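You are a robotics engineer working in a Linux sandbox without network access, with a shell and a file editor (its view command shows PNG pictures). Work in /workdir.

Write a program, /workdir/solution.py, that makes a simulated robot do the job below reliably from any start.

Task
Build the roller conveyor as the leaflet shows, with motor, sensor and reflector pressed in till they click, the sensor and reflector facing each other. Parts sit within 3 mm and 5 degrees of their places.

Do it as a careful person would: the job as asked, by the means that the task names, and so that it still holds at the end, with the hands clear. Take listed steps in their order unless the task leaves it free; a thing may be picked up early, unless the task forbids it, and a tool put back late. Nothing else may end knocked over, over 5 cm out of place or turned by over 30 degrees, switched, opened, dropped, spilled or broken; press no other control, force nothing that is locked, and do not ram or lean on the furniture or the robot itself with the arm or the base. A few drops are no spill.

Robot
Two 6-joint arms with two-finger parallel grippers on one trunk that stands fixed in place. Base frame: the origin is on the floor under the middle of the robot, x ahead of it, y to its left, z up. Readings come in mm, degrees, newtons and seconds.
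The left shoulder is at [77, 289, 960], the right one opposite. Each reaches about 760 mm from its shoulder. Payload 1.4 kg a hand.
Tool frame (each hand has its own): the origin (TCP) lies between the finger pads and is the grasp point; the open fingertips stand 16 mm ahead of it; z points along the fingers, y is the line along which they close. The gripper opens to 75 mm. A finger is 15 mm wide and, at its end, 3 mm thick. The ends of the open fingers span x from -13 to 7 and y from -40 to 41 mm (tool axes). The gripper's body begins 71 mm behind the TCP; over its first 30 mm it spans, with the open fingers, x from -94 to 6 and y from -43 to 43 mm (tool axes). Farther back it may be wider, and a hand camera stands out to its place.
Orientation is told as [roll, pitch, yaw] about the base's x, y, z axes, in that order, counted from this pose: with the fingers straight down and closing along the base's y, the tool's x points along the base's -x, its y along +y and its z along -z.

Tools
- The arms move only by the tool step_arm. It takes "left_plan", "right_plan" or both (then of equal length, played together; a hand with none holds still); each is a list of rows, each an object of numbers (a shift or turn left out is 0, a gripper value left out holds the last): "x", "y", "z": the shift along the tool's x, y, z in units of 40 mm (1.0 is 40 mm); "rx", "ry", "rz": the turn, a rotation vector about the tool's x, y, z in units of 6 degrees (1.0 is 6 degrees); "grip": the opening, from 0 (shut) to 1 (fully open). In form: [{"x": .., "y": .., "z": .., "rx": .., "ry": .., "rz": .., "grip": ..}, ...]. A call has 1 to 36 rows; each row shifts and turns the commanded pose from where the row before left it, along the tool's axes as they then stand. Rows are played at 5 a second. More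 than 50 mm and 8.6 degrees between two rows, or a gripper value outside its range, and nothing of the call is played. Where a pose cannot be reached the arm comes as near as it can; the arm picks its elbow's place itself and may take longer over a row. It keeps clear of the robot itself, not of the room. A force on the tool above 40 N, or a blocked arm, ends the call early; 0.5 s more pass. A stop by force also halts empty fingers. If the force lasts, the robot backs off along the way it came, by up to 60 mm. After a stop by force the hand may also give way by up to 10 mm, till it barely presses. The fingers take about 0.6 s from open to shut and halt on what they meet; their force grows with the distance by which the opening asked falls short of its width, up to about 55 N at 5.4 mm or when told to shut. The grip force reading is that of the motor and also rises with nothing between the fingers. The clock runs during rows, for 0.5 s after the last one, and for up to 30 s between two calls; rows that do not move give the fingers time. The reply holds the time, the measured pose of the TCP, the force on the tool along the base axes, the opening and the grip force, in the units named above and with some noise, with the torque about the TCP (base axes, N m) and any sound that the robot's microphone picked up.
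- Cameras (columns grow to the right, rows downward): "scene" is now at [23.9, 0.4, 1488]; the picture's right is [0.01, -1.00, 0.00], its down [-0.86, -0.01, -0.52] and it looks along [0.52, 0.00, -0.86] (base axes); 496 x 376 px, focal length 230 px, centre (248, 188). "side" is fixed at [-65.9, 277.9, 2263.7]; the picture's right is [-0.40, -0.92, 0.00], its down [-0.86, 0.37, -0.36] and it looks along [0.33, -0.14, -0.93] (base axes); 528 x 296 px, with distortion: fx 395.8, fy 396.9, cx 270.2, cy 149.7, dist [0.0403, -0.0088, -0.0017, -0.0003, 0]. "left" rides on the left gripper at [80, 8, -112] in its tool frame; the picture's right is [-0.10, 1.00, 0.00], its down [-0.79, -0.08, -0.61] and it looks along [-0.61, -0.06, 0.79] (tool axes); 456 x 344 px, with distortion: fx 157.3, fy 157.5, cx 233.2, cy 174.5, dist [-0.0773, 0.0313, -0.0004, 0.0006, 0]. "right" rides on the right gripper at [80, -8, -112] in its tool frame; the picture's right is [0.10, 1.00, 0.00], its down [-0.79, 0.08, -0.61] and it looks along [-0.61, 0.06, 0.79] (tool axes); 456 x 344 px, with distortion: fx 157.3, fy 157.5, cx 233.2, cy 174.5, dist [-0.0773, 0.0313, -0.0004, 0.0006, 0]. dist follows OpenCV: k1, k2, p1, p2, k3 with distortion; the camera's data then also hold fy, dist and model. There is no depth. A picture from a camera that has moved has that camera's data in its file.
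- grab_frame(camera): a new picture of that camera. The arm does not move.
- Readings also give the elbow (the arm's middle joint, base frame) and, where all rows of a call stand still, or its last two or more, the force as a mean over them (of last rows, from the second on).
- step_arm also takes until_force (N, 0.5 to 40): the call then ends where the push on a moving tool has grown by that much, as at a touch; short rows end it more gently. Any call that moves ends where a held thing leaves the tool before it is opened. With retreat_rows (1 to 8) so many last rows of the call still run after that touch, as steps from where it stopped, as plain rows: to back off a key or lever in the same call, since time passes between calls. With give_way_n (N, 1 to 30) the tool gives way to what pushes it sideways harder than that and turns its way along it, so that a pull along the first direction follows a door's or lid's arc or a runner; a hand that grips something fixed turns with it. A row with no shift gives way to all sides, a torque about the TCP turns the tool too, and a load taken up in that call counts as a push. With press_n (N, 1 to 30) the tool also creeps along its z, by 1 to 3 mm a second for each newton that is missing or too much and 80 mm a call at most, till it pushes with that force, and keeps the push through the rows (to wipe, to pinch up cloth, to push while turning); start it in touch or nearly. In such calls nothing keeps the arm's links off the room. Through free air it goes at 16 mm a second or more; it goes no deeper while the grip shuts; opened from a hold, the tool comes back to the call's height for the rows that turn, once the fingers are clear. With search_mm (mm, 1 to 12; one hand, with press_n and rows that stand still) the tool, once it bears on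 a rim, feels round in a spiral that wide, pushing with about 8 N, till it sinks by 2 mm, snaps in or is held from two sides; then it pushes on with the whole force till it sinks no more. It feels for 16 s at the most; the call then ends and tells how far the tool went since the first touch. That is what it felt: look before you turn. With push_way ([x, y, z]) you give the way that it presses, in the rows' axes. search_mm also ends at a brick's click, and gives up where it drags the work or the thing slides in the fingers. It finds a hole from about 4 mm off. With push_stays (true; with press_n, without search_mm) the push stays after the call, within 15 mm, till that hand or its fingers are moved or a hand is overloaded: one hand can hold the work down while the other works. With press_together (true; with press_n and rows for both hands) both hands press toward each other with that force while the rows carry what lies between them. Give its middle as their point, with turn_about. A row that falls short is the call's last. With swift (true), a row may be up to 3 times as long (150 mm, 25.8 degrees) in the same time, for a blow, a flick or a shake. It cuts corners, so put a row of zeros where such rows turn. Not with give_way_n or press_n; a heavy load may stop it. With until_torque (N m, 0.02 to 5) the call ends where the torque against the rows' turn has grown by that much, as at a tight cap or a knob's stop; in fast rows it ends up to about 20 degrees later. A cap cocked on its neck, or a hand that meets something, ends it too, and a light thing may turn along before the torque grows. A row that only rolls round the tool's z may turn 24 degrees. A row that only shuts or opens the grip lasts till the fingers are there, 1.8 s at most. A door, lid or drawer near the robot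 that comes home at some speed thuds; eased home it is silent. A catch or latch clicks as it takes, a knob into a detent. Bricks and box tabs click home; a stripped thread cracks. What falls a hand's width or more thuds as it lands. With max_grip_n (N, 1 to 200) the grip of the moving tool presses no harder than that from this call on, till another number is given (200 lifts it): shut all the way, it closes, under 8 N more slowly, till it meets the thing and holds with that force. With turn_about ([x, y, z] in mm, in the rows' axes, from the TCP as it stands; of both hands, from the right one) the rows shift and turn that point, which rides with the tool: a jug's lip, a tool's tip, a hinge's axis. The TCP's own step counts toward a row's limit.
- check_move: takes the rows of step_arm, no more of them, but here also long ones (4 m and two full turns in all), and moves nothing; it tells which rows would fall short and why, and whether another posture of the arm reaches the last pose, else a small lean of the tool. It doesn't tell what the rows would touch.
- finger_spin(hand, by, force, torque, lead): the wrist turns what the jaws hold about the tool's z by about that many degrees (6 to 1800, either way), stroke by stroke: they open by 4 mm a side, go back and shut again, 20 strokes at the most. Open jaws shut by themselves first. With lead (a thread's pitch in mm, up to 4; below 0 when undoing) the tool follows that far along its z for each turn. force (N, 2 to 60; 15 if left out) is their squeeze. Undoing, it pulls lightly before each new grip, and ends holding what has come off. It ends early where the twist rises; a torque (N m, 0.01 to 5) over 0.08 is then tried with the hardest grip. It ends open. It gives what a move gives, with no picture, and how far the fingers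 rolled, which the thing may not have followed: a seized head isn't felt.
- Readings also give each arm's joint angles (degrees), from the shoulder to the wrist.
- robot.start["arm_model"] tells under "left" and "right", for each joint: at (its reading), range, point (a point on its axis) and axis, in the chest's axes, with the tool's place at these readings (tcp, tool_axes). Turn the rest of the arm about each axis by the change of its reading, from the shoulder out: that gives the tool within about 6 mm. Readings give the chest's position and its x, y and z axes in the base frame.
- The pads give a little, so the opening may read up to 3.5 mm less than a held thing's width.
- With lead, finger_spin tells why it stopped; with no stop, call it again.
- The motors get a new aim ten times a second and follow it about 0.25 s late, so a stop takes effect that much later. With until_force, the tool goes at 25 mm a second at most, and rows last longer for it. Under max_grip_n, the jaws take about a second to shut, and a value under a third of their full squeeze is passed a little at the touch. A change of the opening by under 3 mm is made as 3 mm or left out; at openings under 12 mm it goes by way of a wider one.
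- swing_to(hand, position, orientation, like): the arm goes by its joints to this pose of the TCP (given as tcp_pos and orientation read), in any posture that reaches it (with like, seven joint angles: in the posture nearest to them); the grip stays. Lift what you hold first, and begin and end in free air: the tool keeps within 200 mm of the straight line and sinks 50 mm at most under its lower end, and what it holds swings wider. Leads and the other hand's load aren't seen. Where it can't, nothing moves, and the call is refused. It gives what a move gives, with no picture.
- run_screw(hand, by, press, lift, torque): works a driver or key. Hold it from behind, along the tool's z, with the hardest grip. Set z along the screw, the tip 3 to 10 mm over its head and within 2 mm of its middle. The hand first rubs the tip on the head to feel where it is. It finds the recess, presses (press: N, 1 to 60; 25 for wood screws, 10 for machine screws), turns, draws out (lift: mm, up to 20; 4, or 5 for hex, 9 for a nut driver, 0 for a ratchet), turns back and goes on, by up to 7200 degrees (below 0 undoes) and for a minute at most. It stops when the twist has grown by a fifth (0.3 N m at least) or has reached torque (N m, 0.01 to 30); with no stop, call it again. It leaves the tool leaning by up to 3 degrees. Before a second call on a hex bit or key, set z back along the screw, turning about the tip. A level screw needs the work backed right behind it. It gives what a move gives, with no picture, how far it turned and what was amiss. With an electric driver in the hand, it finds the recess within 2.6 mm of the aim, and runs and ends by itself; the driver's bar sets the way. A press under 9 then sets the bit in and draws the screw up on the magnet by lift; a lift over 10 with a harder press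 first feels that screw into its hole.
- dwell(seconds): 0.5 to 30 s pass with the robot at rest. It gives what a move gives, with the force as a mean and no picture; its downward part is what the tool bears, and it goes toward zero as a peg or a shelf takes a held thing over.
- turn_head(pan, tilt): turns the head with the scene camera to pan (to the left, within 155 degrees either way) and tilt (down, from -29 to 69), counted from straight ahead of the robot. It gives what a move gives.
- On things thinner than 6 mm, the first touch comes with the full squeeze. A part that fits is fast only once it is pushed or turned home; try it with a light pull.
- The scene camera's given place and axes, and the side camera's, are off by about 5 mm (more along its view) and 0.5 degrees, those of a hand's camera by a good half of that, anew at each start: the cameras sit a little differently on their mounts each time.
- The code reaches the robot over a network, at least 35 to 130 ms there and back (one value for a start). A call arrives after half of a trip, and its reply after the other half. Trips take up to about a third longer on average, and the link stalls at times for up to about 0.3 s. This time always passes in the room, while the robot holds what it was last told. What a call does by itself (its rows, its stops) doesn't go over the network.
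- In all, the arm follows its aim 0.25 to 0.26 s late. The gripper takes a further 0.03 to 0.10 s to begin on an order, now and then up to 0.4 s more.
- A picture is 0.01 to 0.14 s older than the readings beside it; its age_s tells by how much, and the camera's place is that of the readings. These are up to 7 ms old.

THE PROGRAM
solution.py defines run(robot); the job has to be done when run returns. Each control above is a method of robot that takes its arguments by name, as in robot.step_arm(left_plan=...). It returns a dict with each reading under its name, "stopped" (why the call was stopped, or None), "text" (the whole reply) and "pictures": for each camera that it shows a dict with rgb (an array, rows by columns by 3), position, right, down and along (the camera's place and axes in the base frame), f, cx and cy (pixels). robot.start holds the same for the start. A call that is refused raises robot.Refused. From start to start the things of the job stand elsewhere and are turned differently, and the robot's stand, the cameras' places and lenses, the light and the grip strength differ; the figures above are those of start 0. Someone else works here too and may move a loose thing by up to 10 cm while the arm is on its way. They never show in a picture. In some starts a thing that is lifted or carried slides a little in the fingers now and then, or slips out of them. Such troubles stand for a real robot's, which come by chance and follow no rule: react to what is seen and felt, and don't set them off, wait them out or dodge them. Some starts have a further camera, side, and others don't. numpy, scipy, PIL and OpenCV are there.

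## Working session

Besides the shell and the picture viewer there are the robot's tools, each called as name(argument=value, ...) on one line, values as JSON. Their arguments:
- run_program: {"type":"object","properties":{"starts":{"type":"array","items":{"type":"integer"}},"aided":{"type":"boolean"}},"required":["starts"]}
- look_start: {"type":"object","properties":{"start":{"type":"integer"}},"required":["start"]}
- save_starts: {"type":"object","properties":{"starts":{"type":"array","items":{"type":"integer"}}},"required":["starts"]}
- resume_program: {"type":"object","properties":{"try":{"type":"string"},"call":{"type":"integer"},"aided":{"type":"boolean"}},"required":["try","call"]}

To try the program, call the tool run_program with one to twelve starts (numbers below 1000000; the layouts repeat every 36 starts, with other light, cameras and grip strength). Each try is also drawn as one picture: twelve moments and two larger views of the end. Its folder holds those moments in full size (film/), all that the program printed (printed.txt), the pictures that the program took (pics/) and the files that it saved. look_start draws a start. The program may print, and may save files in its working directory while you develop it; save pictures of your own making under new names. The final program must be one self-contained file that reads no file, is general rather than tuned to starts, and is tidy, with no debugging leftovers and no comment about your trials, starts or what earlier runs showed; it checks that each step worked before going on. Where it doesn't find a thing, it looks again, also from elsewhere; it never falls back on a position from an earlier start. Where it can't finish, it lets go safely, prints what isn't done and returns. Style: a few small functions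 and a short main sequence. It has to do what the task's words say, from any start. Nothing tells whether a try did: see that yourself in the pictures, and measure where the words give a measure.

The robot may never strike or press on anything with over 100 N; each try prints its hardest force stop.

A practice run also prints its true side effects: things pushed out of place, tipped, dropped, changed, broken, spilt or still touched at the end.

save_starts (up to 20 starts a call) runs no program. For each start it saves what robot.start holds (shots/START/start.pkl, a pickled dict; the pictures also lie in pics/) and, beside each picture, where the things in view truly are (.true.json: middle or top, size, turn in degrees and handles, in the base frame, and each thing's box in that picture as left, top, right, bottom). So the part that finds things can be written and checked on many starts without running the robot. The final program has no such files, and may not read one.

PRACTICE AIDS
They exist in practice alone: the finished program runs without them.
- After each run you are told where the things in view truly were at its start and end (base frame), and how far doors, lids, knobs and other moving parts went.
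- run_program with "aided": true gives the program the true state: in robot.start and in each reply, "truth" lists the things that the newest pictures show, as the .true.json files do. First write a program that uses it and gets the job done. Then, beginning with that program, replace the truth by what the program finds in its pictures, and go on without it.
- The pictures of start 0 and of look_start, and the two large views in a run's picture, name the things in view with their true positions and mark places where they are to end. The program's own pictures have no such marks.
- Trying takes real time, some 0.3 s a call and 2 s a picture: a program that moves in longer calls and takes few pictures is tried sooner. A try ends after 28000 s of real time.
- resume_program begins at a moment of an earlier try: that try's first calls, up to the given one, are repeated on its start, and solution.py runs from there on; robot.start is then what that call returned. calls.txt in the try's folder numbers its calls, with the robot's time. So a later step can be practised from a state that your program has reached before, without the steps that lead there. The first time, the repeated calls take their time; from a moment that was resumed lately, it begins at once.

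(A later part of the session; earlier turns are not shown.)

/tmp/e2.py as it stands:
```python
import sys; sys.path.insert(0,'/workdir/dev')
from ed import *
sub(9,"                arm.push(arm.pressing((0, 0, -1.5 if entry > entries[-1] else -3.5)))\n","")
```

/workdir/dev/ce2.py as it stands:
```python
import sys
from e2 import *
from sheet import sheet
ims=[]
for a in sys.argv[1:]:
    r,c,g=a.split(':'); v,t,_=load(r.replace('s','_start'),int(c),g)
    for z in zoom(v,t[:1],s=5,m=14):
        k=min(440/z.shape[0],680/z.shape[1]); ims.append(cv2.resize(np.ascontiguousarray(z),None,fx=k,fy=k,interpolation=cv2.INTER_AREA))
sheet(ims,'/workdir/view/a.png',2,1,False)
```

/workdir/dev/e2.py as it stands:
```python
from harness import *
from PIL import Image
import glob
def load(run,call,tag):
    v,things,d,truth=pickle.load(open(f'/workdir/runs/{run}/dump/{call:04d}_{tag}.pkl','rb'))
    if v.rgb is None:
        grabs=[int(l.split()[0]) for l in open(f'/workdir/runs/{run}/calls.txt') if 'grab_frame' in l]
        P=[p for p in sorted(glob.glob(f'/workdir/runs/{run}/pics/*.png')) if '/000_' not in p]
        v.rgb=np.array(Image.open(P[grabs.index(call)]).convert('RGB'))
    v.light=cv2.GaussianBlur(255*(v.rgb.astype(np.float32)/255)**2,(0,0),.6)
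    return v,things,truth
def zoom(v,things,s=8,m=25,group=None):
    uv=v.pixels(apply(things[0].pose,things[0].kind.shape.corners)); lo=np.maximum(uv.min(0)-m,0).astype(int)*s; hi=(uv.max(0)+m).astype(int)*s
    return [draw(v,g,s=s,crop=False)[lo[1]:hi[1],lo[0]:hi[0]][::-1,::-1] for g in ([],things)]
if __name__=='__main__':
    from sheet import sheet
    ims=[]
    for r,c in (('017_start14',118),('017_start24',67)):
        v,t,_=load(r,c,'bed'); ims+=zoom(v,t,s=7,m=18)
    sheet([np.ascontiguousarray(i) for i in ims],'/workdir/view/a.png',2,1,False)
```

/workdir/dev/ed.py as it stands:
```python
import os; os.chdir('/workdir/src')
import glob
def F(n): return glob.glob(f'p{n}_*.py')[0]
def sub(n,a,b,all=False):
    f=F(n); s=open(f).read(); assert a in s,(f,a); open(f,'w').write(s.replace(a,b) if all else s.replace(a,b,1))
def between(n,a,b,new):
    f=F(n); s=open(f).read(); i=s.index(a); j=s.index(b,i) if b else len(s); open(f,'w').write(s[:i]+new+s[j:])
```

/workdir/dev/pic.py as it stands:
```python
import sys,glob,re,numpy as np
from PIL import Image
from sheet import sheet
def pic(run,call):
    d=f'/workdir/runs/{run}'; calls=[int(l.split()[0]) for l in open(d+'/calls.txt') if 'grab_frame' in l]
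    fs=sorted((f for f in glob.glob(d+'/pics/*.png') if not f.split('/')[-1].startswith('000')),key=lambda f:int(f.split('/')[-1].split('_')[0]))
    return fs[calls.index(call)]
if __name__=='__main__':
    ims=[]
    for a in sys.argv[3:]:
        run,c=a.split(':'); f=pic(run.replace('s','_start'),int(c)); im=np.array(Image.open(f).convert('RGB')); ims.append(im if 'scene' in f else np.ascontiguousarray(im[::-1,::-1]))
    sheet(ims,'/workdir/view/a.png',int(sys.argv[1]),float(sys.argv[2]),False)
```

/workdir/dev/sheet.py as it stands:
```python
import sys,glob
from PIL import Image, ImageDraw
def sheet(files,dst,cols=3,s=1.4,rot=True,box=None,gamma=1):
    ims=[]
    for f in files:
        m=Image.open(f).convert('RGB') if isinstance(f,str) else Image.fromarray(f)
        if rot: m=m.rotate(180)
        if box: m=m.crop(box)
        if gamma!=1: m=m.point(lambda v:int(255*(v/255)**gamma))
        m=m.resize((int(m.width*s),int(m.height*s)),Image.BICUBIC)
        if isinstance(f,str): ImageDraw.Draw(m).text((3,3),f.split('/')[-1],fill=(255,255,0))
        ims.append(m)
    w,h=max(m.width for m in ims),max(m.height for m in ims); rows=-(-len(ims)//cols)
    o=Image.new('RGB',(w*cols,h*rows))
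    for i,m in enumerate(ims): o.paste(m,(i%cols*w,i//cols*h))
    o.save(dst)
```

View /workdir/view/a.png

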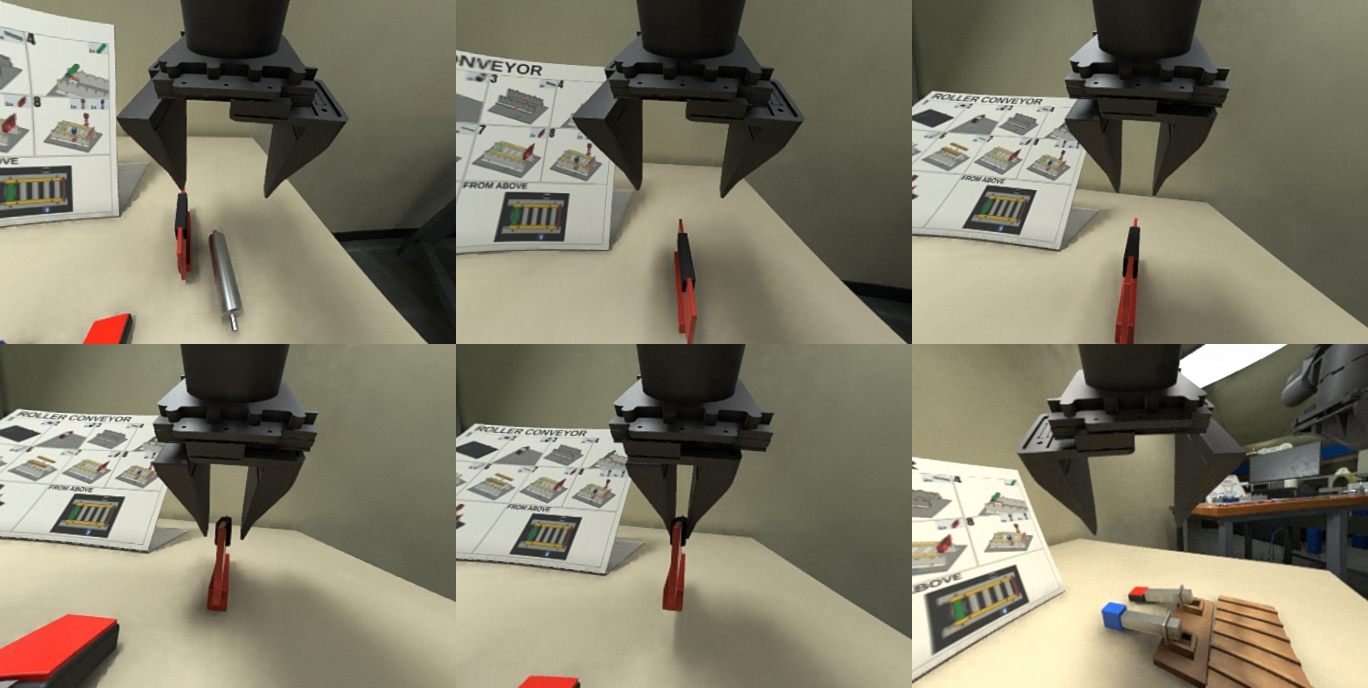

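```bash
cd /workdir/dev; awk '$1>=632 && $1<=643' ../runs/030_start25/trace.txt | cut -c1-150; sed -n '636,643p' ../runs/030_start25/calls.txt | cut -c1-200; python - <<'EOF'
from e2 import *
for f in sorted(glob.glob('/workdir/runs/030_start25/dump/*.pkl')):
    c=int(f.split('/')[-1][:4])
    if c>470:
        t=pickle.load(open(f,'rb'))[3]; x=[(a['name'][:4],a['centre'],a['tilt']) for a in t if a['name'] in('post stand','reflector','light sensor')]
        if x: print(c,x)
EOF
ls ../runs/030_start25/film
```

```text
632 r 2 q 25.14 57.62 -29.90 -61.78 35.63 38.01 lag 0.04 -0.88 0.84 -1.09 0.12 -0.03 bias 0.04 -0.52 -0.04 -0.82 0.18 -0.04 F [3.0, 0.7, 0.5] w 11.2
633 r 2 q 25.14 57.55 -29.78 -61.92 35.54 37.95 lag 0.04 -0.81 0.72 -0.95 0.21 0.03 bias 0.04 -0.52 -0.04 -0.82 0.18 -0.04 F [4.0, 1.1, -0.5] w 21.1
634 r 9 q 25.14 54.80 -35.80 -53.90 35.60 38.00 lag 0.04 -1.91 -1.28 0.99 0.12 -0.08 bias 0.04 -0.52 -0.04 -0.82 0.18 -0.04 F [-1.0, 0.1, -2.6] w 21.1
637 r 36 q -59.25 15.18 -4.28 -11.47 -2.14 -3.28 lag -0.66 -1.33 0.87 0.60 -0.54 -0.89 bias 0.01 -0.10 -0.06 0.02 0.04 -0.01 F [2.5, -3.1, 1.7] w 21.1
638 r 2 q -59.30 15.17 -4.26 -11.39 -2.13 -3.34 lag -0.61 -1.32 0.84 0.52 -0.54 -0.83 bias 0.01 -0.10 -0.06 0.02 0.04 -0.01 F [3.4, -2.9, 1.3] w 21.1
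640 l 19 q -51.43 56.29 -38.67 -66.92 0.22 -0.59 lag -0.44 1.67 -1.46 1.01 -0.74 -0.83 bias 0.00 0.00 0.00 0.00 0.00 0.00 F [-6.3, 8.5, -1.4] w 75.0
643 l 36 q 60.32 13.27 -1.64 -13.57 1.03 -1.99 lag 0.74 -1.14 0.55 0.96 -0.03 -0.74 bias 0.00 0.00 0.00 0.00 0.00 0.00 F [2.1, 4.5, 2.2] w 75.0
636 1075.2 s grab_frame
637 1083.2 s step_arm
638 1084.2 s step_arm
639 1085.0 s swing_to
640 1089.4 s step_arm
641 1090.2 s swing_to
642 1090.2 s grab_frame
643 1100.6 s step_arm
475 [('ligh', [493.0, -232.0, 759.0], 97), ('refl', [500.0, -298.0, 757.0], 101), ('post', [443.0, -272.0, 749.0], 0)]
477 [('ligh', [493.0, -232.0, 759.0], 97), ('refl', [500.0, -298.0, 757.0], 101), ('post', [443.0, -272.0, 749.0], 0)]
480 [('ligh', [493.0, -232.0, 759.0], 97), ('refl', [500.0, -298.0, 757.0], 101), ('post', [443.0, -272.0, 749.0], 0)]
484 [('ligh', [493.0, -232.0, 759.0], 97), ('refl', [500.0, -298.0, 757.0], 101), ('post', [443.0, -272.0, 749.0], 0)]
485 [('ligh', [493.0, -232.0, 759.0], 97), ('refl', [500.0, -298.0, 757.0], 101), ('post', [443.0, -272.0, 749.0], 0)]
485 [('ligh', [493.0, -232.0, 759.0], 97), ('refl', [500.0, -298.0, 757.0], 101), ('post', [443.0, -272.0, 749.0], 0)]
487 [('ligh', [493.0, -232.0, 759.0], 97), ('refl', [500.0, -298.0, 757.0], 101), ('post', [443.0, -272.0, 749.0], 0)]
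489 [('ligh', [493.0, -232.0, 759.0], 97), ('refl', [500.0, -298.0, 757.0], 101), ('post', [443.0, -272.0, 749.0], 0)]
491 [('ligh', [493.0, -232.0, 759.0], 97), ('refl', [500.0, -298.0, 757.0], 101), ('post', [443.0, -272.0, 749.0], 0)]
493 [('ligh', [493.0, -232.0, 759.0], 97), ('refl', [500.0, -298.0, 757.0], 101), ('post', [443.0, -272.0, 749.0], 0)]
496 [('ligh', [493.0, -232.0, 759.0], 97), ('refl', [500.0, -298.0, 757.0], 101), ('post', [443.0, -272.0, 749.0], 0)]
498 [('ligh', [493.0, -232.0, 759.0], 97), ('refl', [500.0, -298.0, 757.0], 101), ('post', [443.0, -272.0, 749.0], 0)]
499 [('ligh', [493.0, -232.0, 759.0], 97), ('refl', [500.0, -298.0, 757.0], 101), ('post', [443.0, -272.0, 749.0], 0)]
499 [('ligh', [493.0, -232.0, 759.0], 97), ('refl', [500.0, -298.0, 757.0], 101), ('post', [443.0, -272.0, 749.0], 0)]
504 [('ligh', [493.0, -232.0, 759.0], 97), ('refl', [500.0, -298.0, 757.0], 101), ('post', [443.0, -272.0, 749.0], 0)]
514 [('ligh', [493.0, -232.0, 759.0], 97), ('refl', [500.0, -298.0, 757.0], 101), ('post', [443.0, -272.0, 749.0], 0)]
516 [('ligh', [493.0, -232.0, 759.0], 97), ('refl', [500.0, -298.0, 757.0], 101), ('post', [443.0, -272.0, 749.0], 0)]
519 [('ligh', [493.0, -232.0, 759.0], 97), ('refl', [500.0, -298.0, 757.0], 101), ('post', [443.0, -272.0, 749.0], 0)]
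523 [('ligh', [493.0, -232.0, 759.0], 97), ('refl', [500.0, -298.0, 757.0], 101), ('post', [443.0, -272.0, 749.0], 0)]
524 [('ligh', [493.0, -232.0, 759.0], 97), ('refl', [500.0, -298.0, 757.0], 101), ('post', [443.0, -272.0, 749.0], 0)]
524 [('ligh', [493.0, -232.0, 759.0], 97), ('refl', [500.0, -298.0, 757.0], 101), ('post', [443.0, -272.0, 749.0], 0)]
526 [('ligh', [493.0, -232.0, 759.0], 97), ('refl', [500.0, -298.0, 757.0], 101), ('post', [443.0, -272.0, 749.0], 0)]
528 [('ligh', [493.0, -232.0, 759.0], 97), ('refl', [500.0, -298.0, 757.0], 101), ('post', [443.0, -272.0, 749.0], 0)]
530 [('ligh', [493.0, -232.0, 759.0], 97), ('refl', [500.0, -298.0, 757.0], 101), ('post', [443.0, -272.0, 749.0], 0)]
533 [('ligh', [493.0, -232.0, 759.0], 97), ('refl', [500.0, -298.0, 757.0], 101), ('post', [443.0, -272.0, 749.0], 0)]
535 [('ligh', [493.0, -232.0, 759.0], 97), ('refl', [500.0, -298.0, 757.0], 101), ('post', [443.0, -272.0, 749.0], 0)]
536 [('ligh', [493.0, -232.0, 759.0], 97), ('refl', [500.0, -298.0, 757.0], 101), ('post', [443.0, -272.0, 749.0], 0)]
536 [('ligh', [493.0, -232.0, 759.0], 97), ('refl', [500.0, -298.0, 757.0], 101), ('post', [443.0, -272.0, 749.0], 0)]
541 [('ligh', [493.0, -232.0, 759.0], 97), ('refl', [500.0, -298.0, 757.0], 101), ('post', [443.0, -272.0, 749.0], 0)]
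551 [('ligh', [493.0, -232.0, 759.0], 97), ('refl', [500.0, -298.0, 757.0], 101), ('post', [443.0, -272.0, 749.0], 0)]
553 [('ligh', [493.0, -232.0, 759.0], 97), ('refl', [500.0, -298.0, 757.0], 101), ('post', [443.0, -272.0, 749.0], 0)]
556 [('ligh', [493.0, -232.0, 759.0], 97), ('refl', [500.0, -298.0, 757.0], 101), ('post', [443.0, -272.0, 749.0], 0)]
561 [('ligh', [493.0, -232.0, 759.0], 97), ('refl', [500.0, -298.0, 757.0], 101), ('post', [443.0, -272.0, 749.0], 0)]
562 [('ligh', [493.0, -232.0, 759.0], 97), ('refl', [500.0, -298.0, 757.0], 101), ('post', [443.0, -272.0, 749.0], 0)]
562 [('ligh', [493.0, -232.0, 759.0], 97), ('refl', [500.0, -298.0, 757.0], 101), ('post', [443.0, -272.0, 749.0], 0)]
564 [('ligh', [493.0, -232.0, 759.0], 97), ('refl', [500.0, -298.0, 757.0], 101), ('post', [443.0, -272.0, 749.0], 0)]
566 [('ligh', [493.0, -232.0, 759.0], 97), ('refl', [500.0, -298.0, 757.0], 101), ('post', [443.0, -272.0, 749.0], 0)]
568 [('ligh', [493.0, -232.0, 759.0], 97), ('refl', [500.0, -298.0, 757.0], 101), ('post', [443.0, -272.0, 749.0], 0)]
570 [('ligh', [493.0, -232.0, 759.0], 97), ('refl', [500.0, -298.0, 757.0], 101), ('post', [443.0, -272.0, 749.0], 0)]
573 [('ligh', [493.0, -232.0, 759.0], 97), ('refl', [500.0, -298.0, 757.0], 101), ('post', [443.0, -272.0, 749.0], 0)]
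575 [('ligh', [493.0, -232.0, 759.0], 97), ('refl', [500.0, -298.0, 757.0], 101), ('post', [443.0, -272.0, 749.0], 0)]
576 [('ligh', [493.0, -232.0, 759.0], 97), ('refl', [500.0, -298.0, 757.0], 101), ('post', [443.0, -272.0, 749.0], 0)]
576 [('ligh', [493.0, -232.0, 759.0], 97), ('refl', [500.0, -298.0, 757.0], 101), ('post', [443.0, -272.0, 749.0], 0)]
581 [('ligh', [493.0, -232.0, 759.0], 97), ('refl', [500.0, -298.0, 757.0], 101), ('post', [443.0, -272.0, 749.0], 0)]
591 [('ligh', [493.0, -232.0, 759.0], 97), ('refl', [500.0, -298.0, 757.0], 101), ('post', [443.0, -272.0, 749.0], 0)]
593 [('ligh', [493.0, -232.0, 759.0], 97), ('refl', [500.0, -298.0, 757.0], 101), ('post', [443.0, -272.0, 749.0], 0)]
596 [('ligh', [493.0, -232.0, 759.0], 97), ('refl', [500.0, -298.0, 757.0], 101), ('post', [443.0, -272.0, 749.0], 0)]
600 [('ligh', [493.0, -232.0, 759.0], 97), ('refl', [500.0, -298.0, 757.0], 101), ('post', [443.0, -272.0, 749.0], 0)]
601 [('ligh', [493.0, -232.0, 759.0], 97), ('refl', [500.0, -298.0, 757.0], 101), ('post', [443.0, -272.0, 749.0], 0)]
601 [('ligh', [493.0, -232.0, 759.0], 97), ('refl', [500.0, -298.0, 757.0], 101), ('post', [443.0, -272.0, 749.0], 0)]
603 [('ligh', [493.0, -232.0, 759.0], 97), ('refl', [500.0, -298.0, 757.0], 101), ('post', [443.0, -272.0, 749.0], 0)]
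605 [('ligh', [493.0, -232.0, 759.0], 97), ('refl', [500.0, -298.0, 757.0], 101), ('post', [443.0, -272.0, 749.0], 0)]
607 [('ligh', [493.0, -232.0, 759.0], 97), ('refl', [500.0, -298.0, 757.0], 101), ('post', [443.0, -272.0, 749.0], 0)]
609 [('ligh', [493.0, -232.0, 759.0], 97), ('refl', [500.0, -298.0, 757.0], 101), ('post', [443.0, -272.0, 749.0], 0)]
611 [('ligh', [493.0, -232.0, 759.0], 97), ('refl', [500.0, -298.0, 757.0], 101), ('post', [443.0, -272.0, 749.0], 0)]
613 [('ligh', [493.0, -232.0, 759.0], 97), ('refl', [500.0, -298.0, 757.0], 101), ('post', [443.0, -272.0, 749.0], 0)]
615 [('ligh', [493.0, -232.0, 759.0], 97), ('refl', [500.0, -298.0, 757.0], 101), ('post', [443.0, -272.0, 749.0], 0)]
617 [('ligh', [493.0, -232.0, 759.0], 97), ('refl', [500.0, -298.0, 757.0], 101), ('post', [443.0, -272.0, 749.0], 0)]
619 [('ligh', [493.0, -232.0, 759.0], 97), ('refl', [500.0, -298.0, 757.0], 101), ('post', [443.0, -272.0, 749.0], 0)]
621 [('ligh', [493.0, -232.0, 759.0], 97), ('refl', [500.0, -298.0, 757.0], 101), ('post', [443.0, -272.0, 749.0], 0)]
623 [('ligh', [493.0, -232.0, 759.0], 97), ('refl', [500.0, -298.0, 757.0], 101), ('post', [443.0, -272.0, 749.0], 0)]
625 [('ligh', [493.0, -232.0, 759.0], 97), ('refl', [500.0, -298.0, 757.0], 101), ('post', [443.0, -272.0, 749.0], 0)]
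628 [('ligh', [493.0, -232.0, 759.0], 97), ('refl', [500.0, -298.0, 757.0], 101), ('post', [443.0, -272.0, 749.0], 0)]
630 [('ligh', [493.0, -232.0, 759.0], 97), ('refl', [500.0, -298.0, 757.0], 101), ('post', [443.0, -272.0, 749.0], 0)]
631 [('ligh', [493.0, -232.0, 759.0], 97), ('refl', [500.0, -298.0, 757.0], 101), ('post', [443.0, -272.0, 749.0], 0)]
631 [('ligh', [493.0, -232.0, 759.0], 97), ('refl', [500.0, -298.0, 757.0], 101), ('post', [443.0, -272.0, 749.0], 0)]
636 [('ligh', [493.0, -232.0, 759.0], 97), ('refl', [500.0, -298.0, 757.0], 101), ('post', [443.0, -272.0, 749.0], 0)]
00_0s.png
01_44s.png
02_96s.png
03_137s.png
04_241s.png
05_339s.png
06_523s.png
07_725s.png
08_896s.png
09_1047s.png
10_1154s.png
11_1212s.png
```

View /workdir/runs/030_start25/film.png

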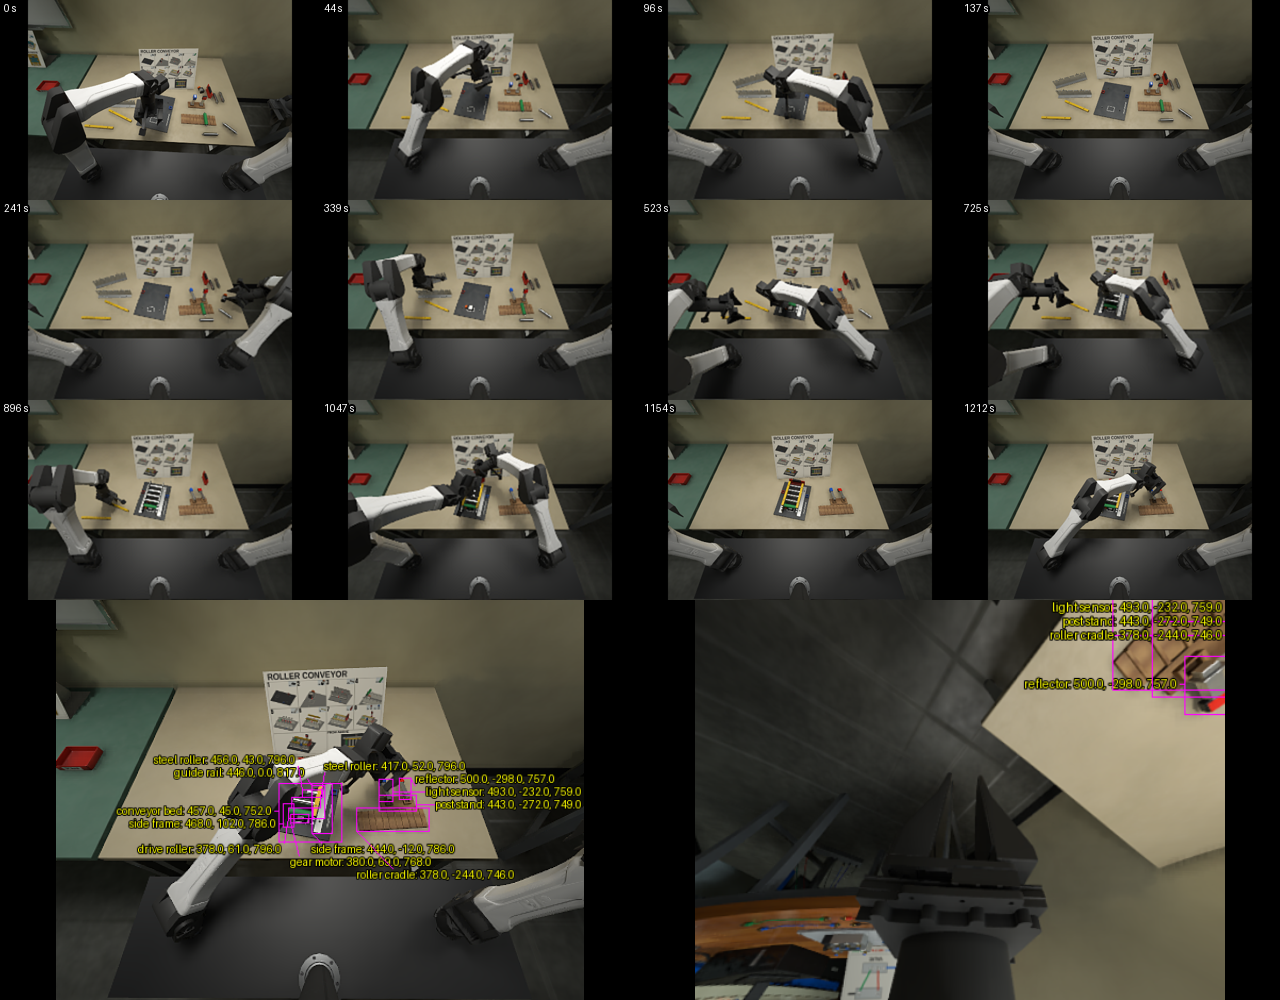

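```bash
cd /workdir/dev; grep -E "refresh (sensor|reflector|stand|motor)|spot|take|STEP|detour|grip" ../runs/030_start25/notes.txt | awk '$1>=64 && $1<=125' | cut -c1-100 | tail -22; awk '$1>=88 && $1<=112' ../runs/030_start25/trace.txt | cut -c1-60,125-170
```

```text
70 147s spot [607.4 373.4 773.1] side frame 1
75 160s refresh sensor 0.95 0.92 4.21 off [-6.5 -1.6 -1.8]
75 160s refresh stand 0.86 1.08 2.57 off [-7.2 -2.1 -0.9]
75 160s refresh reflector 1.00 1.04 3.33 off [-5.8 -1.7 -1.0]
75 160s spot [514.5 -208.6 798.3] sensor 1
78 164s refresh stand 0.78 1.14 0.62 off [-7.7 -1.9 -1.0]
78 164s refresh sensor 0.95 0.85 0.87 off [-6.3 -1.3 -1.2]
78 164s spot [395.7 -239.8 742.9] cradle 1
81 169s spot [294.1 -299.1 750.2] steel roller 1
84 174s refresh motor 1.00 1.02 3.96 off [-6.7 -2.7 -2.1]
84 174s spot [654.3 -291.7 751.9] motor 1
87 179s refresh reflector 1.00 0.73 1.74 off [-6.6 -1.8 -1.9]
87 179s refresh motor 0.99 0.89 3.24 off [-9.3 -3.6 -1.0]
87 179s spot [575.7 -392.5 750.5] steel roller 1
89 184s refresh motor 1.00 1.01 5.93 off [-5.1 -1.8 -4.7]
89 184s take motor 36.36 right 91 75.00
91 196s refresh motor 1.00 1.04 6.29 off [-4.3 -7.9 -4.6]
102 213s gripped 56.10 57 [-1.2 0.1 -2.3 0.5 0.0 -0.6]
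104 215s detour inf 7.00
118 251s refresh motor 1.00 0.80 9.49 off [-7.8 -5.0 -4.3]
118 251s take motor 0.13 right 7 48.00
121 255s refresh motor 1.00 0.90 2.48 off [-6.8 -3.1 -3.6]
88 r 20 q 0.26 56.66 -36.11 -59.40 8.45 8.53 lag 0.55 1.60 0.4, 2.1] w 75.0
90 r 33 q 8.21 59.59 -44.21 -48.04 -34.76 -43.76 lag -0.13 - [7.1, 1.2, 0.5] w 75.0
92 r 11 q 8.15 61.14 -35.31 -68.65 -32.90 -44.22 lag -0.77 52.9, 1.0, 12.6] w 75.0
93 r 7 q 8.15 67.93 -34.49 -61.87 -35.55 -43.46 lag -0.11 1.2.1, -0.6, 2.7] w 75.0
94 r 5 q 8.15 67.16 -33.26 -62.42 -36.15 -43.82 lag -0.11 -1[9.6, 1.5, -2.4] w 75.0
95 r 5 q 8.15 65.22 -31.84 -62.72 -36.07 -43.06 lag -0.11 -1[8.6, 2.1, -1.3] w 75.0
96 r 5 q 8.15 65.32 -32.66 -62.73 -36.10 -43.55 lag -0.11 -0 [-3.0, -0.2, -0.6] w 75.0
97 r 5 q 8.15 65.28 -32.86 -64.05 -36.05 -43.40 lag -0.11 -2F [0.5, -0.6, -1.9] w 75.0
99 r 5 q 8.05 67.43 -32.74 -67.34 -35.50 -43.89 lag -0.61 1.3 F [-3.1, 0.6, 1.7] w 75.0
101 r 5 q 7.99 67.39 -32.90 -67.20 -35.13 -42.91 lag -0.12 01 F [-2.2, 0.6, -0.5] w 75.0
102 r 2 q 7.99 67.36 -32.98 -67.35 -34.60 -42.82 lag -0.12 0 F [-3.5, -1.2, 0.3] w 56.1
103 r 7 q 7.99 64.18 -36.03 -60.33 -34.56 -42.83 lag -0.12 -7 F [-1.0, -1.2, -4.4] w 56.1
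105 r 36 q -37.30 40.09 -16.65 -18.25 29.05 -83.30 lag -0.7301 F [5.0, -4.5, -1.4] w 56.1
106 r 12 q -37.77 50.94 -4.62 -41.03 29.96 -83.59 lag -0.64  F [1.5, -0.1, 0.9] w 56.1
108 r 7 q -37.93 54.73 -4.29 -45.43 30.79 -83.58 lag -0.59 1 F [0.7, -0.2, 1.6] w 56.1
109 r 5 q -37.93 56.03 -4.30 -46.52 31.07 -83.23 lag -0.62 0F [0.0, 1.1, 1.1] w 56.1
110 r 2 q -37.93 56.41 -4.26 -46.97 31.07 -83.30 lag -0.62 0 F [-1.8, 1.8, 0.8] w 56.1
111 r 2 q -37.94 56.84 -4.26 -47.38 31.17 -83.45 lag -0.62 1 F [-4.7, 4.8, 0.9] w 56.1
112 r 2 q -37.94 56.75 -4.27 -47.31 31.17 -83.35 lag -0.08 -6 F [0.6, -0.8, -0.5] w 56.1
```

```bash
cd /workdir/dev; awk '$1>=90 && $1<=94' ../runs/030_start25/trace.txt; grep -E "^9[0-9] " ../runs/030_start25/notes.txt | grep -v refresh| cut -c1-130; python pic.py 3 1 030s25:89 030s25:91 030s25:98
```

```text
90 r 33 q 8.21 59.59 -44.21 -48.04 -34.76 -43.76 lag -0.13 -1.40 1.90 -1.95 0.50 0.39 bias 0.03 0.06 -0.02 -0.06 0.04 0.05 F [7.1, 1.2, 0.5] w 75.0
92 r 11 q 8.15 61.14 -35.31 -68.65 -32.90 -44.22 lag -0.77 5.08 3.22 2.97 -0.96 1.33 bias 0.03 0.06 0.92 -1.08 0.04 0.05 F [2.9, 1.0, 12.6] w 75.0
93 r 7 q 8.15 67.93 -34.49 -61.87 -35.55 -43.46 lag -0.11 1.48 1.42 2.79 -1.15 1.10 bias -0.11 2.98 2.24 2.10 -0.60 0.63 F [2.1, -0.6, 2.7] w 75.0
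94 r 5 q 8.15 67.16 -33.26 -62.42 -36.15 -43.82 lag -0.11 -1.79 1.02 0.89 -0.97 0.13 bias -0.11 1.78 2.24 2.13 -0.58 0.62 F [9.6, 1.5, -2.4] w 75.0
91 196s twins [1.05 0.60 0.50 0.72] [0.88 0.74 0.33 0.22] [5.64 3.48 2.54 2.50]
93 202s nudge [-42.3 -14.5 -23.6] [-1.0 3.5 -0.3] [0.00 3.78 0.00 6.85 -2.60 0.76]
94 203s nudge [12.3 0.5 15.5] [0.5 -1.5 0.1] [0.00 -2.84 -0.00 -1.18 -0.44 -0.40]
95 205s nudge [14.2 2.2 14.4] [0.6 -1.4 0.3] [0.00 -2.57 -0.00 -2.01 0.20 0.30]
96 206s nudge [15.3 2.5 8.7] [0.7 -1.3 0.1] [0.00 -0.00 -3.02 0.00 0.19 -0.92]
97 208s nudge [11.6 2.1 6.7] [0.6 -0.9 0.2] [0.00 -0.93 -0.00 -2.54 0.29 0.27]
98 208s close 30 0.34 111.41 [1.9 -0.6 2.5 -0.1 0.3 6.2]
98 208s close 30 0.47 233.18 [-1.0 1.2 1.7 0.0 0.1 -0.6]
```

View /workdir/view/a.png

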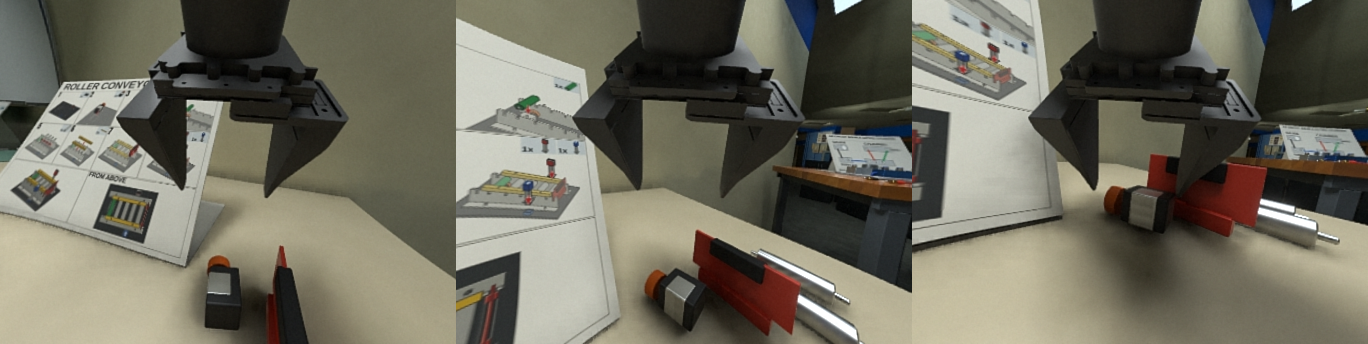

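```bash
cd /workdir/runs; grep -E "take|watch|both|dipped|rubbed|seated|aimed|load|centre|detour|check" 030_start26/notes.txt | awk '$1>=935 && $1<=1000' | cut -c1-140;  grep END 030_start26/notes.txt; grep -E "check" 030_start26/notes.txt | cut -c1-140 | sed -n '2,3p;9,10p'
```

```text
935 1482s check True 0.81 0 [0.2 -0.1 1.2 0.7 -0.2 -0.2] true [-0.2 -47.0 65.7] err [0.8 -0.3 1.6]
940 1495s take end stop 0.98 right 4 31.00
950 1508s load 0.72 0 [0.2 0.0 -0.7 -0.1 0.1 0.0] 11.30
952 1519s watch inf 208.90 103.92
952 1519s watch inf 208.90 103.92
953 1519s load 0.72 0 [0.0 -0.1 0.4 0.1 -0.2 0.0] 11.30
953 1519s both [-3.1 -0.0 40.9 -0.5 1.1 0.1] true [106.8 3.2 96.7] err [-0.7 -0.3 0.5]
969 1532s aimed [0.7 2.0 -0.7 1.2 0.1 -0.1] [0.1 0.3 1.0] 7
970 1534s dipped 32 [-0.6 0.5 31.9 -0.5 1.1 0.2]
973 1542s rubbed 32 [-15.0 2.1 29.1 -0.3 3.7 -0.1]
975 1545s watch inf 208.91 103.44
975 1545s watch inf 208.91 103.44
976 1545s load 0.76 0 [0.0 -0.0 -0.1 0.1 0.2 0.0] 11.30
976 1545s both [-16.0 1.7 45.6 -0.4 3.7 -0.1] true [108.6 14.5 99.7] err [-0.6 -0.5 2.2]
978 1550s load 0.76 0 [0.0 0.1 0.4 0.1 -0.7 -0.0] 11.30
978 1550s both [4.4 0.5 43.6 0.2 -2.3 -0.3] true [106.6 -2.6 98.7] err [-0.6 -0.8 1.1]
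980 1552s aimed [-0.6 -0.8 -2.4 -1.0 0.6 0.3] [0.1 0.3 1.0] 2
981 1553s dipped 32 [1.1 -0.0 32.6 0.0 -1.0 -0.1]
984 1561s rubbed 32 [-8.7 -1.8 29.4 -0.1 0.9 -0.3]
986 1564s watch inf 208.91 102.45
986 1564s watch inf 208.91 102.45
987 1564s load 0.71 0 [0.0 0.0 -0.2 0.1 0.0 0.0] 11.30
987 1564s both [-11.0 -2.1 46.1 -0.3 1.2 -0.4] true [103.8 10.7 101.7] err [0.0 -0.8 0.7]
995 1573s aimed [-0.2 0.6 0.2 -0.0 0.1 0.2] [0.1 0.3 1.0] 4
996 1575s dipped 32 [-0.1 -0.9 29.0 -0.1 0.2 -0.1]
999 1582s rubbed 32 [-2.0 -1.2 29.5 0.1 0.4 -0.2]
235 490s check True 0.53 0 [0.0 0.5 0.3 0.5 0.4 0.2] true [1.1 57.8 34.7] err [-0.9 -0.2 0.6]
288 576s check True 0.79 0 [0.4 -0.1 -0.6 -0.5 0.0 -0.2] true [-0.2 -57.3 34.7] err [-0.2 -0.4 -0.6]
884 1384s check True 0.83 0 [0.3 -0.1 0.2 0.4 -0.1 0.0] true [1.1 47.5 65.7] err [-0.8 -0.7 0.6]
935 1482s check True 0.81 0 [0.2 -0.1 1.2 0.7 -0.2 -0.2] true [-0.2 -47.0 65.7] err [0.8 -0.3 1.6]
```

```bash
cd /workdir/dev; grep -E " bed " ../runs/030_start26/notes.txt | awk '$1>=965 && $1<=1010' | cut -c1-120 | awk 'NR%2'; python ce2.py 030s26:971:bed 030s26:997:bed
```

```text
965 1530s bed [4.8 0.8 41.1 -0.4 -0.7 0.0] true [107.1 -3.5 96.7] err [-0.2 -0.6 0.7]
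969 1532s bed [0.7 0.3 40.7 -0.5 0.1 0.1] true [106.1 0.5 96.7] err [0.4 -0.9 0.3]
973 1542s bed [-15.0 2.1 29.1 -0.3 3.7 -0.1] true [108.6 14.5 82.7] err [-0.4 -1.1 2.6]
978 1550s bed [4.0 0.2 43.9 0.3 -1.6 -0.4] true [106.6 -2.6 98.7] err [-0.6 -0.6 1.5]
982 1553s bed [-0.4 -0.3 33.0 -0.0 -0.8 -0.3] true [105.6 1.4 89.7] err [-0.2 -0.8 -0.4]
987 1564s bed [-10.7 -2.0 45.9 -0.3 1.2 -0.4] true [103.8 10.7 101.7] err [0.0 -0.9 0.5]
991 1570s bed [3.8 -0.9 46.2 0.1 -1.8 -0.0] true [105.3 -2.2 102.7] err [-0.4 -1.2 -0.2]
995 1573s bed [1.7 -0.6 39.8 0.1 -1.0 -0.2] true [105.2 -0.0 96.7] err [-0.0 -1.7 -0.6]
999 1582s bed [-2.0 -1.2 29.5 0.1 0.4 -0.2] true [105.1 2.2 85.7] err [-0.6 -1.0 0.1]
1004 1591s bed [-0.4 -0.6 41.5 0.2 0.7 -0.2] true [106.1 0.5 97.7] err [-0.9 -0.7 0.1]
1008 1593s bed [1.9 0.7 38.6 0.4 -0.1 -0.0] true [107.0 -1.3 94.7] err [-0.7 -1.1 0.2]
```

View /workdir/view/a.png

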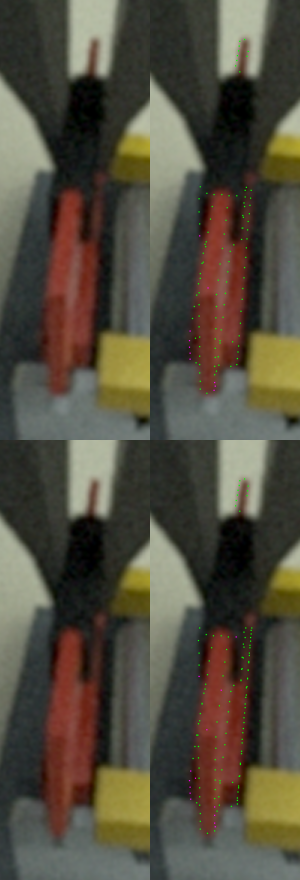

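```bash
cd /workdir/dev; cat > di1.py <<'EOF'
import glob,re,sys,numpy as np,collections
D=collections.defaultdict(list)
for d in sorted(sum((glob.glob(f'/workdir/runs/{a}*') for a in sys.argv[1:]),[])):
    L=[l for l in open(d+'/notes.txt') if l.split()[2] in('STEP','dipped','bed','rubbed','seated','aimed','TROUBLE','check')]
    for i,l in enumerate(L):
        p=l.split()
        if p[2]=='STEP': name=p[-1]
        if p[2]=='dipped' and name in('roller','stop','frame','rail') and ' bed ' in L[i+1]:
            e=float(p[3]); m=re.search(r'bed \[(.*?)\] true \[(.*?)\] err \[(.*?)\]',L[i+1])
            if not m: continue
            o,t,er=[np.array(x.split(),float) for x in m.groups()]
            rub=len(L)>i+3 and 'rubbed' in L[i+3]
            ok=not rub or float(L[i+3].split('[')[1].split()[2])<e-4
            D[name,e].append((not rub,ok,o,t,er,d[-11:]+':'+p[0]))
for k,v in sorted(D.items()):
    print(k,len(v),'direct',np.mean([x[0] for x in v]).round(2),'after rub',np.mean([x[1] for x in v]).round(2))
    if k[0]=='roller':
        for x in [x for x in v if not x[1]][::3][:14]: print('    ',x[5],x[2],x[3][1:],x[4])
EOF
python di1.py 029 030
```

```text
('frame', 12.6) 50 direct 0.42 after rub 0.96
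('frame', 34.0) 25 direct 0.76 after rub 1.0
('rail', 11.5) 43 direct 0.77 after rub 0.93
('roller', 15.0) 128 direct 0.52 after rub 0.88
     /029_start1:648 [-6.8 -7.7 14.8 -1.4  0.7  1.2] [ 8.1 63.7] [-1.5 -1.4 -2.1]
     029_start27:340 [ 1.6  6.5 16.6 -0.  -0.8  0.6] [ 2.6 63.7] [-1.2 -0.7 -0.9]
     029_start27:402 [ 0.7  5.4 13.8  0.6  1.4 -0.6] [-0.4 58.7] [-1.4  1.2  1.2]
     030_start32:531 [-0.7 -4.4 18.7 -0.1  0.8  0.7] [-4.5 66.7] [-0.   5.2 -2.5]
     030_start34:470 [ -0.9 -10.3  12.5  -0.    0.9   0.5] [ 3.2 64.7] [-2.2 -2.7 -3.7]
     /030_start7:745 [ 2.3 -8.7 18.6 -1.9 -1.3 -0.3] [-4.2 67.7] [ 1.7  6.  -2.2]
('roller', 24.3) 157 direct 0.69 after rub 0.97
     030_start24:447 [ 0.2 -7.3 21.6 -0.2  0.4 -0.1] [-2.  66.7] [0.6 1.5 1.1]
     /030_start7:764 [ 1.2 -9.1 23.7 -0.4 -2.3 -0.5] [-4.2 70.7] [ 1.3  4.7 -0.4]
('stop', 17.0) 25 direct 0.28 after rub 0.72
('stop', 32.0) 41 direct 0.44 after rub 0.66
```

```bash
cd /workdir/runs; f(){ echo == $1; grep -E "take|watch|both|dipped|rubbed|seated|load|TROUBLE" $1/notes.txt | awk -v a=$2 -v b=$3 '$1>=a && $1<=b' | cut -d' ' -f1,3- | cut -c1-110; }; f 030_start34 389 490; f 030_start26 288 400 | grep -v -E "load|watch"
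```

```text
== 030_start34
395 take steel roller 1.16 right 25 42.00
405 load 0.59 0 [0.2 0.3 -0.7 0.1 -0.3 -0.1] 20.80
407 watch 8.83 411.19 102.25
411 load 0.60 0 [2.2 -0.4 -1.0 0.0 -0.8 -0.1] 20.80
411 both [-4.3 -21.3 41.0 0.7 -0.2 0.7] true [4.4 8.1 93.7] err [-2.1 -4.1 -2.5]
416 dipped 24.30 [-2.6 -8.1 15.7 0.5 0.6 0.1]
422 dipped 15 [-1.4 -9.8 13.3 -0.3 0.5 0.2]
425 rubbed 15 [-5.7 -10.3 13.8 -0.7 1.9 1.9]
427 watch 11.99 411.19 101.10
431 load 0.73 0 [1.4 0.2 0.3 0.0 -2.3 0.0] 20.80
431 both [-7.2 -26.0 37.8 -0.8 -0.3 1.8] true [-1.4 9.1 93.7] err [-2.0 -2.3 -3.0]
434 load 0.69 0 [1.0 -0.3 -1.7 0.0 0.6 -0.0] 20.80
434 both [0.9 -20.8 30.2 -0.6 -0.3 -0.4] true [-0.9 -0.4 82.7] err [-1.7 -1.0 -1.2]
437 dipped 24.30 [-3.1 -8.7 16.3 0.8 1.1 0.5]
441 load 0.75 2 [-2.6 0.3 3.8 -0.0 -1.8 0.1] 20.80
441 both [1.5 -9.1 12.7 0.7 -0.8 0.5] true [2.4 2.0 65.7] err [-3.6 -3.9 -5.2]
446 dipped 15 [-1.5 -6.6 11.2 1.0 -0.2 -0.2]
449 rubbed 15 [-6.1 -7.3 12.7 1.0 1.0 1.3]
451 watch 7.79 410.90 94.64
455 load 0.69 0 [1.4 0.2 -2.0 0.0 1.0 -0.1] 20.80
455 both [-8.0 -23.5 42.2 1.0 2.2 1.5] true [3.7 10.0 96.7] err [-2.5 -2.4 -3.4]
462 dipped 24.30 [-2.8 -9.1 15.5 0.7 0.7 0.3]
470 dipped 15 [-2.0 -8.9 11.6 0.2 0.9 0.5]
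473 rubbed 15 [-6.4 -9.5 11.7 -0.0 2.2 1.9]
475 watch 7.98 410.90 95.59
479 load 0.71 0 [0.4 -0.1 -0.7 0.1 0.6 -0.0] 20.80
479 both [-6.5 -26.1 40.2 -0.2 2.7 1.9] true [-0.1 8.5 95.7] err [-2.1 -2.5 -2.8]
482 load 0.71 0 [0.3 -0.2 -0.9 0.0 0.9 -0.2] 20.80
482 both [3.3 -20.8 30.9 -0.6 -0.0 -0.5] true [-0.2 -2.2 83.7] err [-2.0 -1.5 -1.5]
485 dipped 24.30 [-2.0 -8.4 16.2 0.8 1.7 1.0]
489 load 0.69 0 [0.2 0.1 0.4 0.1 -0.9 -0.0] 20.80
489 both [2.3 -9.6 15.4 0.4 0.1 0.6] true [1.3 -0.6 65.7] err [-1.5 -2.2 -2.6]
== 030_start26
293 take drive roller 3.96 right 45 42.00
308 both [0.7 -24.1 46.2 0.6 0.4 -0.0] true [-77.0 0.8 96.7] err [-0.7 -1.4 0.4]
317 dipped 24.30 [-1.4 -10.3 18.3 -0.1 -0.5 -0.1]
320 rubbed 24.30 [-2.8 -10.9 18.1 -1.5 -0.5 0.8]
337 dipped 15 [9.3 -11.1 19.2 -2.1 -1.1 -1.4]
340 rubbed 15 [6.0 -9.8 18.7 -2.4 -1.0 -2.8]
346 both [-1.2 -19.5 37.4 -2.1 0.3 -1.7] true [-78.0 2.5 86.7] err [0.1 -0.9 0.4]
349 both [-0.9 -13.2 26.9 0.6 0.3 -0.1] true [-76.6 2.1 73.7] err [-1.1 -0.8 1.2]
358 dipped 24.30 [0.9 -12.4 22.2 0.0 0.2 -0.1]
361 rubbed 24.30 [-5.2 -11.9 17.7 -0.5 1.1 0.8]
367 both [-5.9 -23.6 37.4 -0.4 0.9 1.0] true [-80.4 6.9 88.7] err [-1.1 -0.5 0.5]
378 dipped 24.30 [0.4 -11.8 18.7 -0.3 -0.3 -0.1]
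381 rubbed 24.30 [-1.2 -5.8 9.0 0.7 -0.3 -0.1]
399 both [1.5 -6.0 8.6 0.6 -1.2 -0.2] true [-79.6 -0.7 55.7] err [-0.9 -0.4 -0.2]
399 seated 10.58 11.53 10.47 11.53
```

```bash
cd /workdir/runs; grep -E "draw|follow|EVENT" 030_start7/notes.txt | awk '$1>885 && $1<925' | cut -c1-150; awk '$1>=897 && $1<=903 && NF>20' 030_start7/trace.txt | cut -c1-150; echo; grep -E "take|corner|dipped|slid|upright|sunk|press|both" 030_start35/notes.txt | awk '$1>=100 && $1<=205' | cut -d' ' -f1,3- | cut -c1-110 | head -36
```

```text
889 1414s draw [25.9 42.8 42.8 42.7 42.7 5.4 3.3 3.2 3.3 4.2 17.9 42.8 42.8] 5.83 [-28.5 0.0 0.0]
897 1437s drawn 0 21.10 [-2.8 0.5 0.9]
898 1439s drawn 2 21.10 [-3.8 0.8 0.9]
899 1441s drawn 4 21.10 [-4.8 0.7 0.8]
900 1443s drawn 6 21.10 [-5.8 1.0 0.6]
901 1445s drawn 8 21.10 [-6.7 1.0 0.5]
902 1446s drawn 10 20.80 [-14.8 2.1 0.9]
903 1449s EVENT step_arm [stopped in row 5 (left hand): the arm was blocked; the commanded pose is now the measured one]
912 1465s follow 0.92 13.51 off [-1.5 7.9 0.9]
897 l 9 q 1.88 48.65 -5.46 -44.56 -24.86 -93.65 lag 0.53 -2.00 1.44 4.64 -0.50 -0.87 bias 0.03 -0.14 -0.16 0.11 -0.07 -0.00 F [13.3, -2.0, -4.0] w 21.
898 l 7 q 1.88 48.49 -5.17 -44.67 -24.75 -93.50 lag 0.51 -1.47 1.67 8.78 0.60 -0.53 bias 0.03 -0.14 -0.16 0.11 -0.07 -0.00 F [14.6, -1.1, -4.7] w 21.1
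899 l 7 q 1.95 48.47 -5.09 -44.53 -24.93 -93.53 lag 0.42 -1.18 2.09 11.42 0.23 0.02 bias 0.03 -0.14 -0.16 0.11 -0.07 -0.00 F [15.5, -1.9, -4.6] w 21.1
900 l 7 q 1.95 48.39 -4.92 -44.51 -24.82 -93.39 lag -0.04 -0.83 2.45 14.18 0.79 0.39 bias 0.03 -0.14 -0.16 0.11 -0.07 -0.00 F [15.1, -0.6, -5.2] w 21.
901 l 7 q 1.95 48.38 -4.87 -44.35 -24.80 -93.42 lag -0.06 -0.52 2.94 16.81 0.83 0.92 bias 0.03 -0.14 -0.16 0.11 -0.07 -0.00 F [16.8, -0.7, -4.2] w 21.
902 l 7 q 1.95 48.06 -4.53 -42.89 -24.30 -92.43 lag -0.08 0.08 3.13 18.14 0.39 0.44 bias 0.03 -0.14 -0.16 0.11 -0.07 -0.00 F [16.5, -0.4, -2.8] w 20.8
903 l 5 q 1.95 48.21 -4.72 -43.35 -24.32 -92.34 lag -0.09 2.87 3.19 21.41 -0.61 0.83 bias 0.03 -0.14 -0.16 0.11 -0.07 -0.00 F [0.6, 0.2, -1.2] w 20.8

104 take motor 3.51 right 6 52.00
118 both [-5.4 1.0 48.8 -0.0 0.9 0.4] true [-82.1 2.1 63.8] err [1.1 1.2 1.9]
118 corner [inf 2.2 5.8 0.9] 3
129 dipped 4.60 [-4.1 5.0 5.4 6.5 6.3 0.2]
130 slid 1 [-0.2 -1.7 3.4 6.3 6.6 0.2]
131 upright [1.2 -2.2 2.3 -0.2 0.0 -0.2]
133 sunk 2.21 2.62
136 press 12 [-1.7 -1.0 1.1 -0.1 0.8 0.3]
137 press 18 [-3.2 -1.1 -0.6 -0.1 1.2 0.3]
138 press 21 [-5.0 -1.7 -2.8 -0.2 1.7 0.3]
142 press 18 [-5.5 -1.0 -5.7 0.1 1.6 0.5]
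143 press rub [-4.9 0.4 -4.9 0.3 1.7 0.6]
152 both [-0.6 -0.1 0.9 -1.1 1.4 0.4] true [-79.0 8.0 19.8] err [-1.3 0.3 -2.1]
152 corner [inf 1.3 4.9 -0.3] 1
155 both [-0.2 -0.5 0.4 -3.6 -1.3 0.2] true [-79.0 8.0 17.8] err [-1.6 -0.1 -0.2]
166 dipped 4.60 [5.0 -3.5 7.4 -7.0 -7.4 0.1]
167 slid 1 [-1.5 0.3 7.4 -6.9 -7.4 0.0]
168 slid 2 [-2.3 1.6 5.3 -7.3 -7.4 -0.1]
169 upright [-3.2 2.1 2.8 0.3 0.0 -0.1]
173 sunk 4.32 4.81
179 both [-2.2 -2.0 42.9 0.1 4.8 -0.5] true [-78.0 8.0 58.8] err [0.1 -0.3 0.4]
179 corner [-1.1 1.0 4.5 -0.5] 1
186 dipped 4.60 [4.7 -4.4 5.3 -6.4 -6.6 0.0]
187 slid 1 [-1.2 0.4 5.4 -6.5 -6.3 0.3]
188 slid 2 [-2.4 1.7 4.1 -7.0 -6.3 0.3]
189 upright [-2.7 2.6 2.4 0.2 -0.0 0.3]
191 sunk 2.06 2.27
194 press 12 [-5.8 0.2 0.6 0.1 0.1 0.6]
195 press 18 [-8.2 -1.5 -1.9 -0.2 0.6 0.7]
196 press 21 [-9.6 -2.2 -3.3 -0.3 0.9 0.7]
200 press 18 [-7.3 -1.4 -0.6 -0.1 0.3 0.5]
201 press rub [-8.0 -0.8 -1.0 0.0 0.5 0.7]
202 press 24 [-10.4 -2.8 -4.0 -0.3 1.0 0.7]
```

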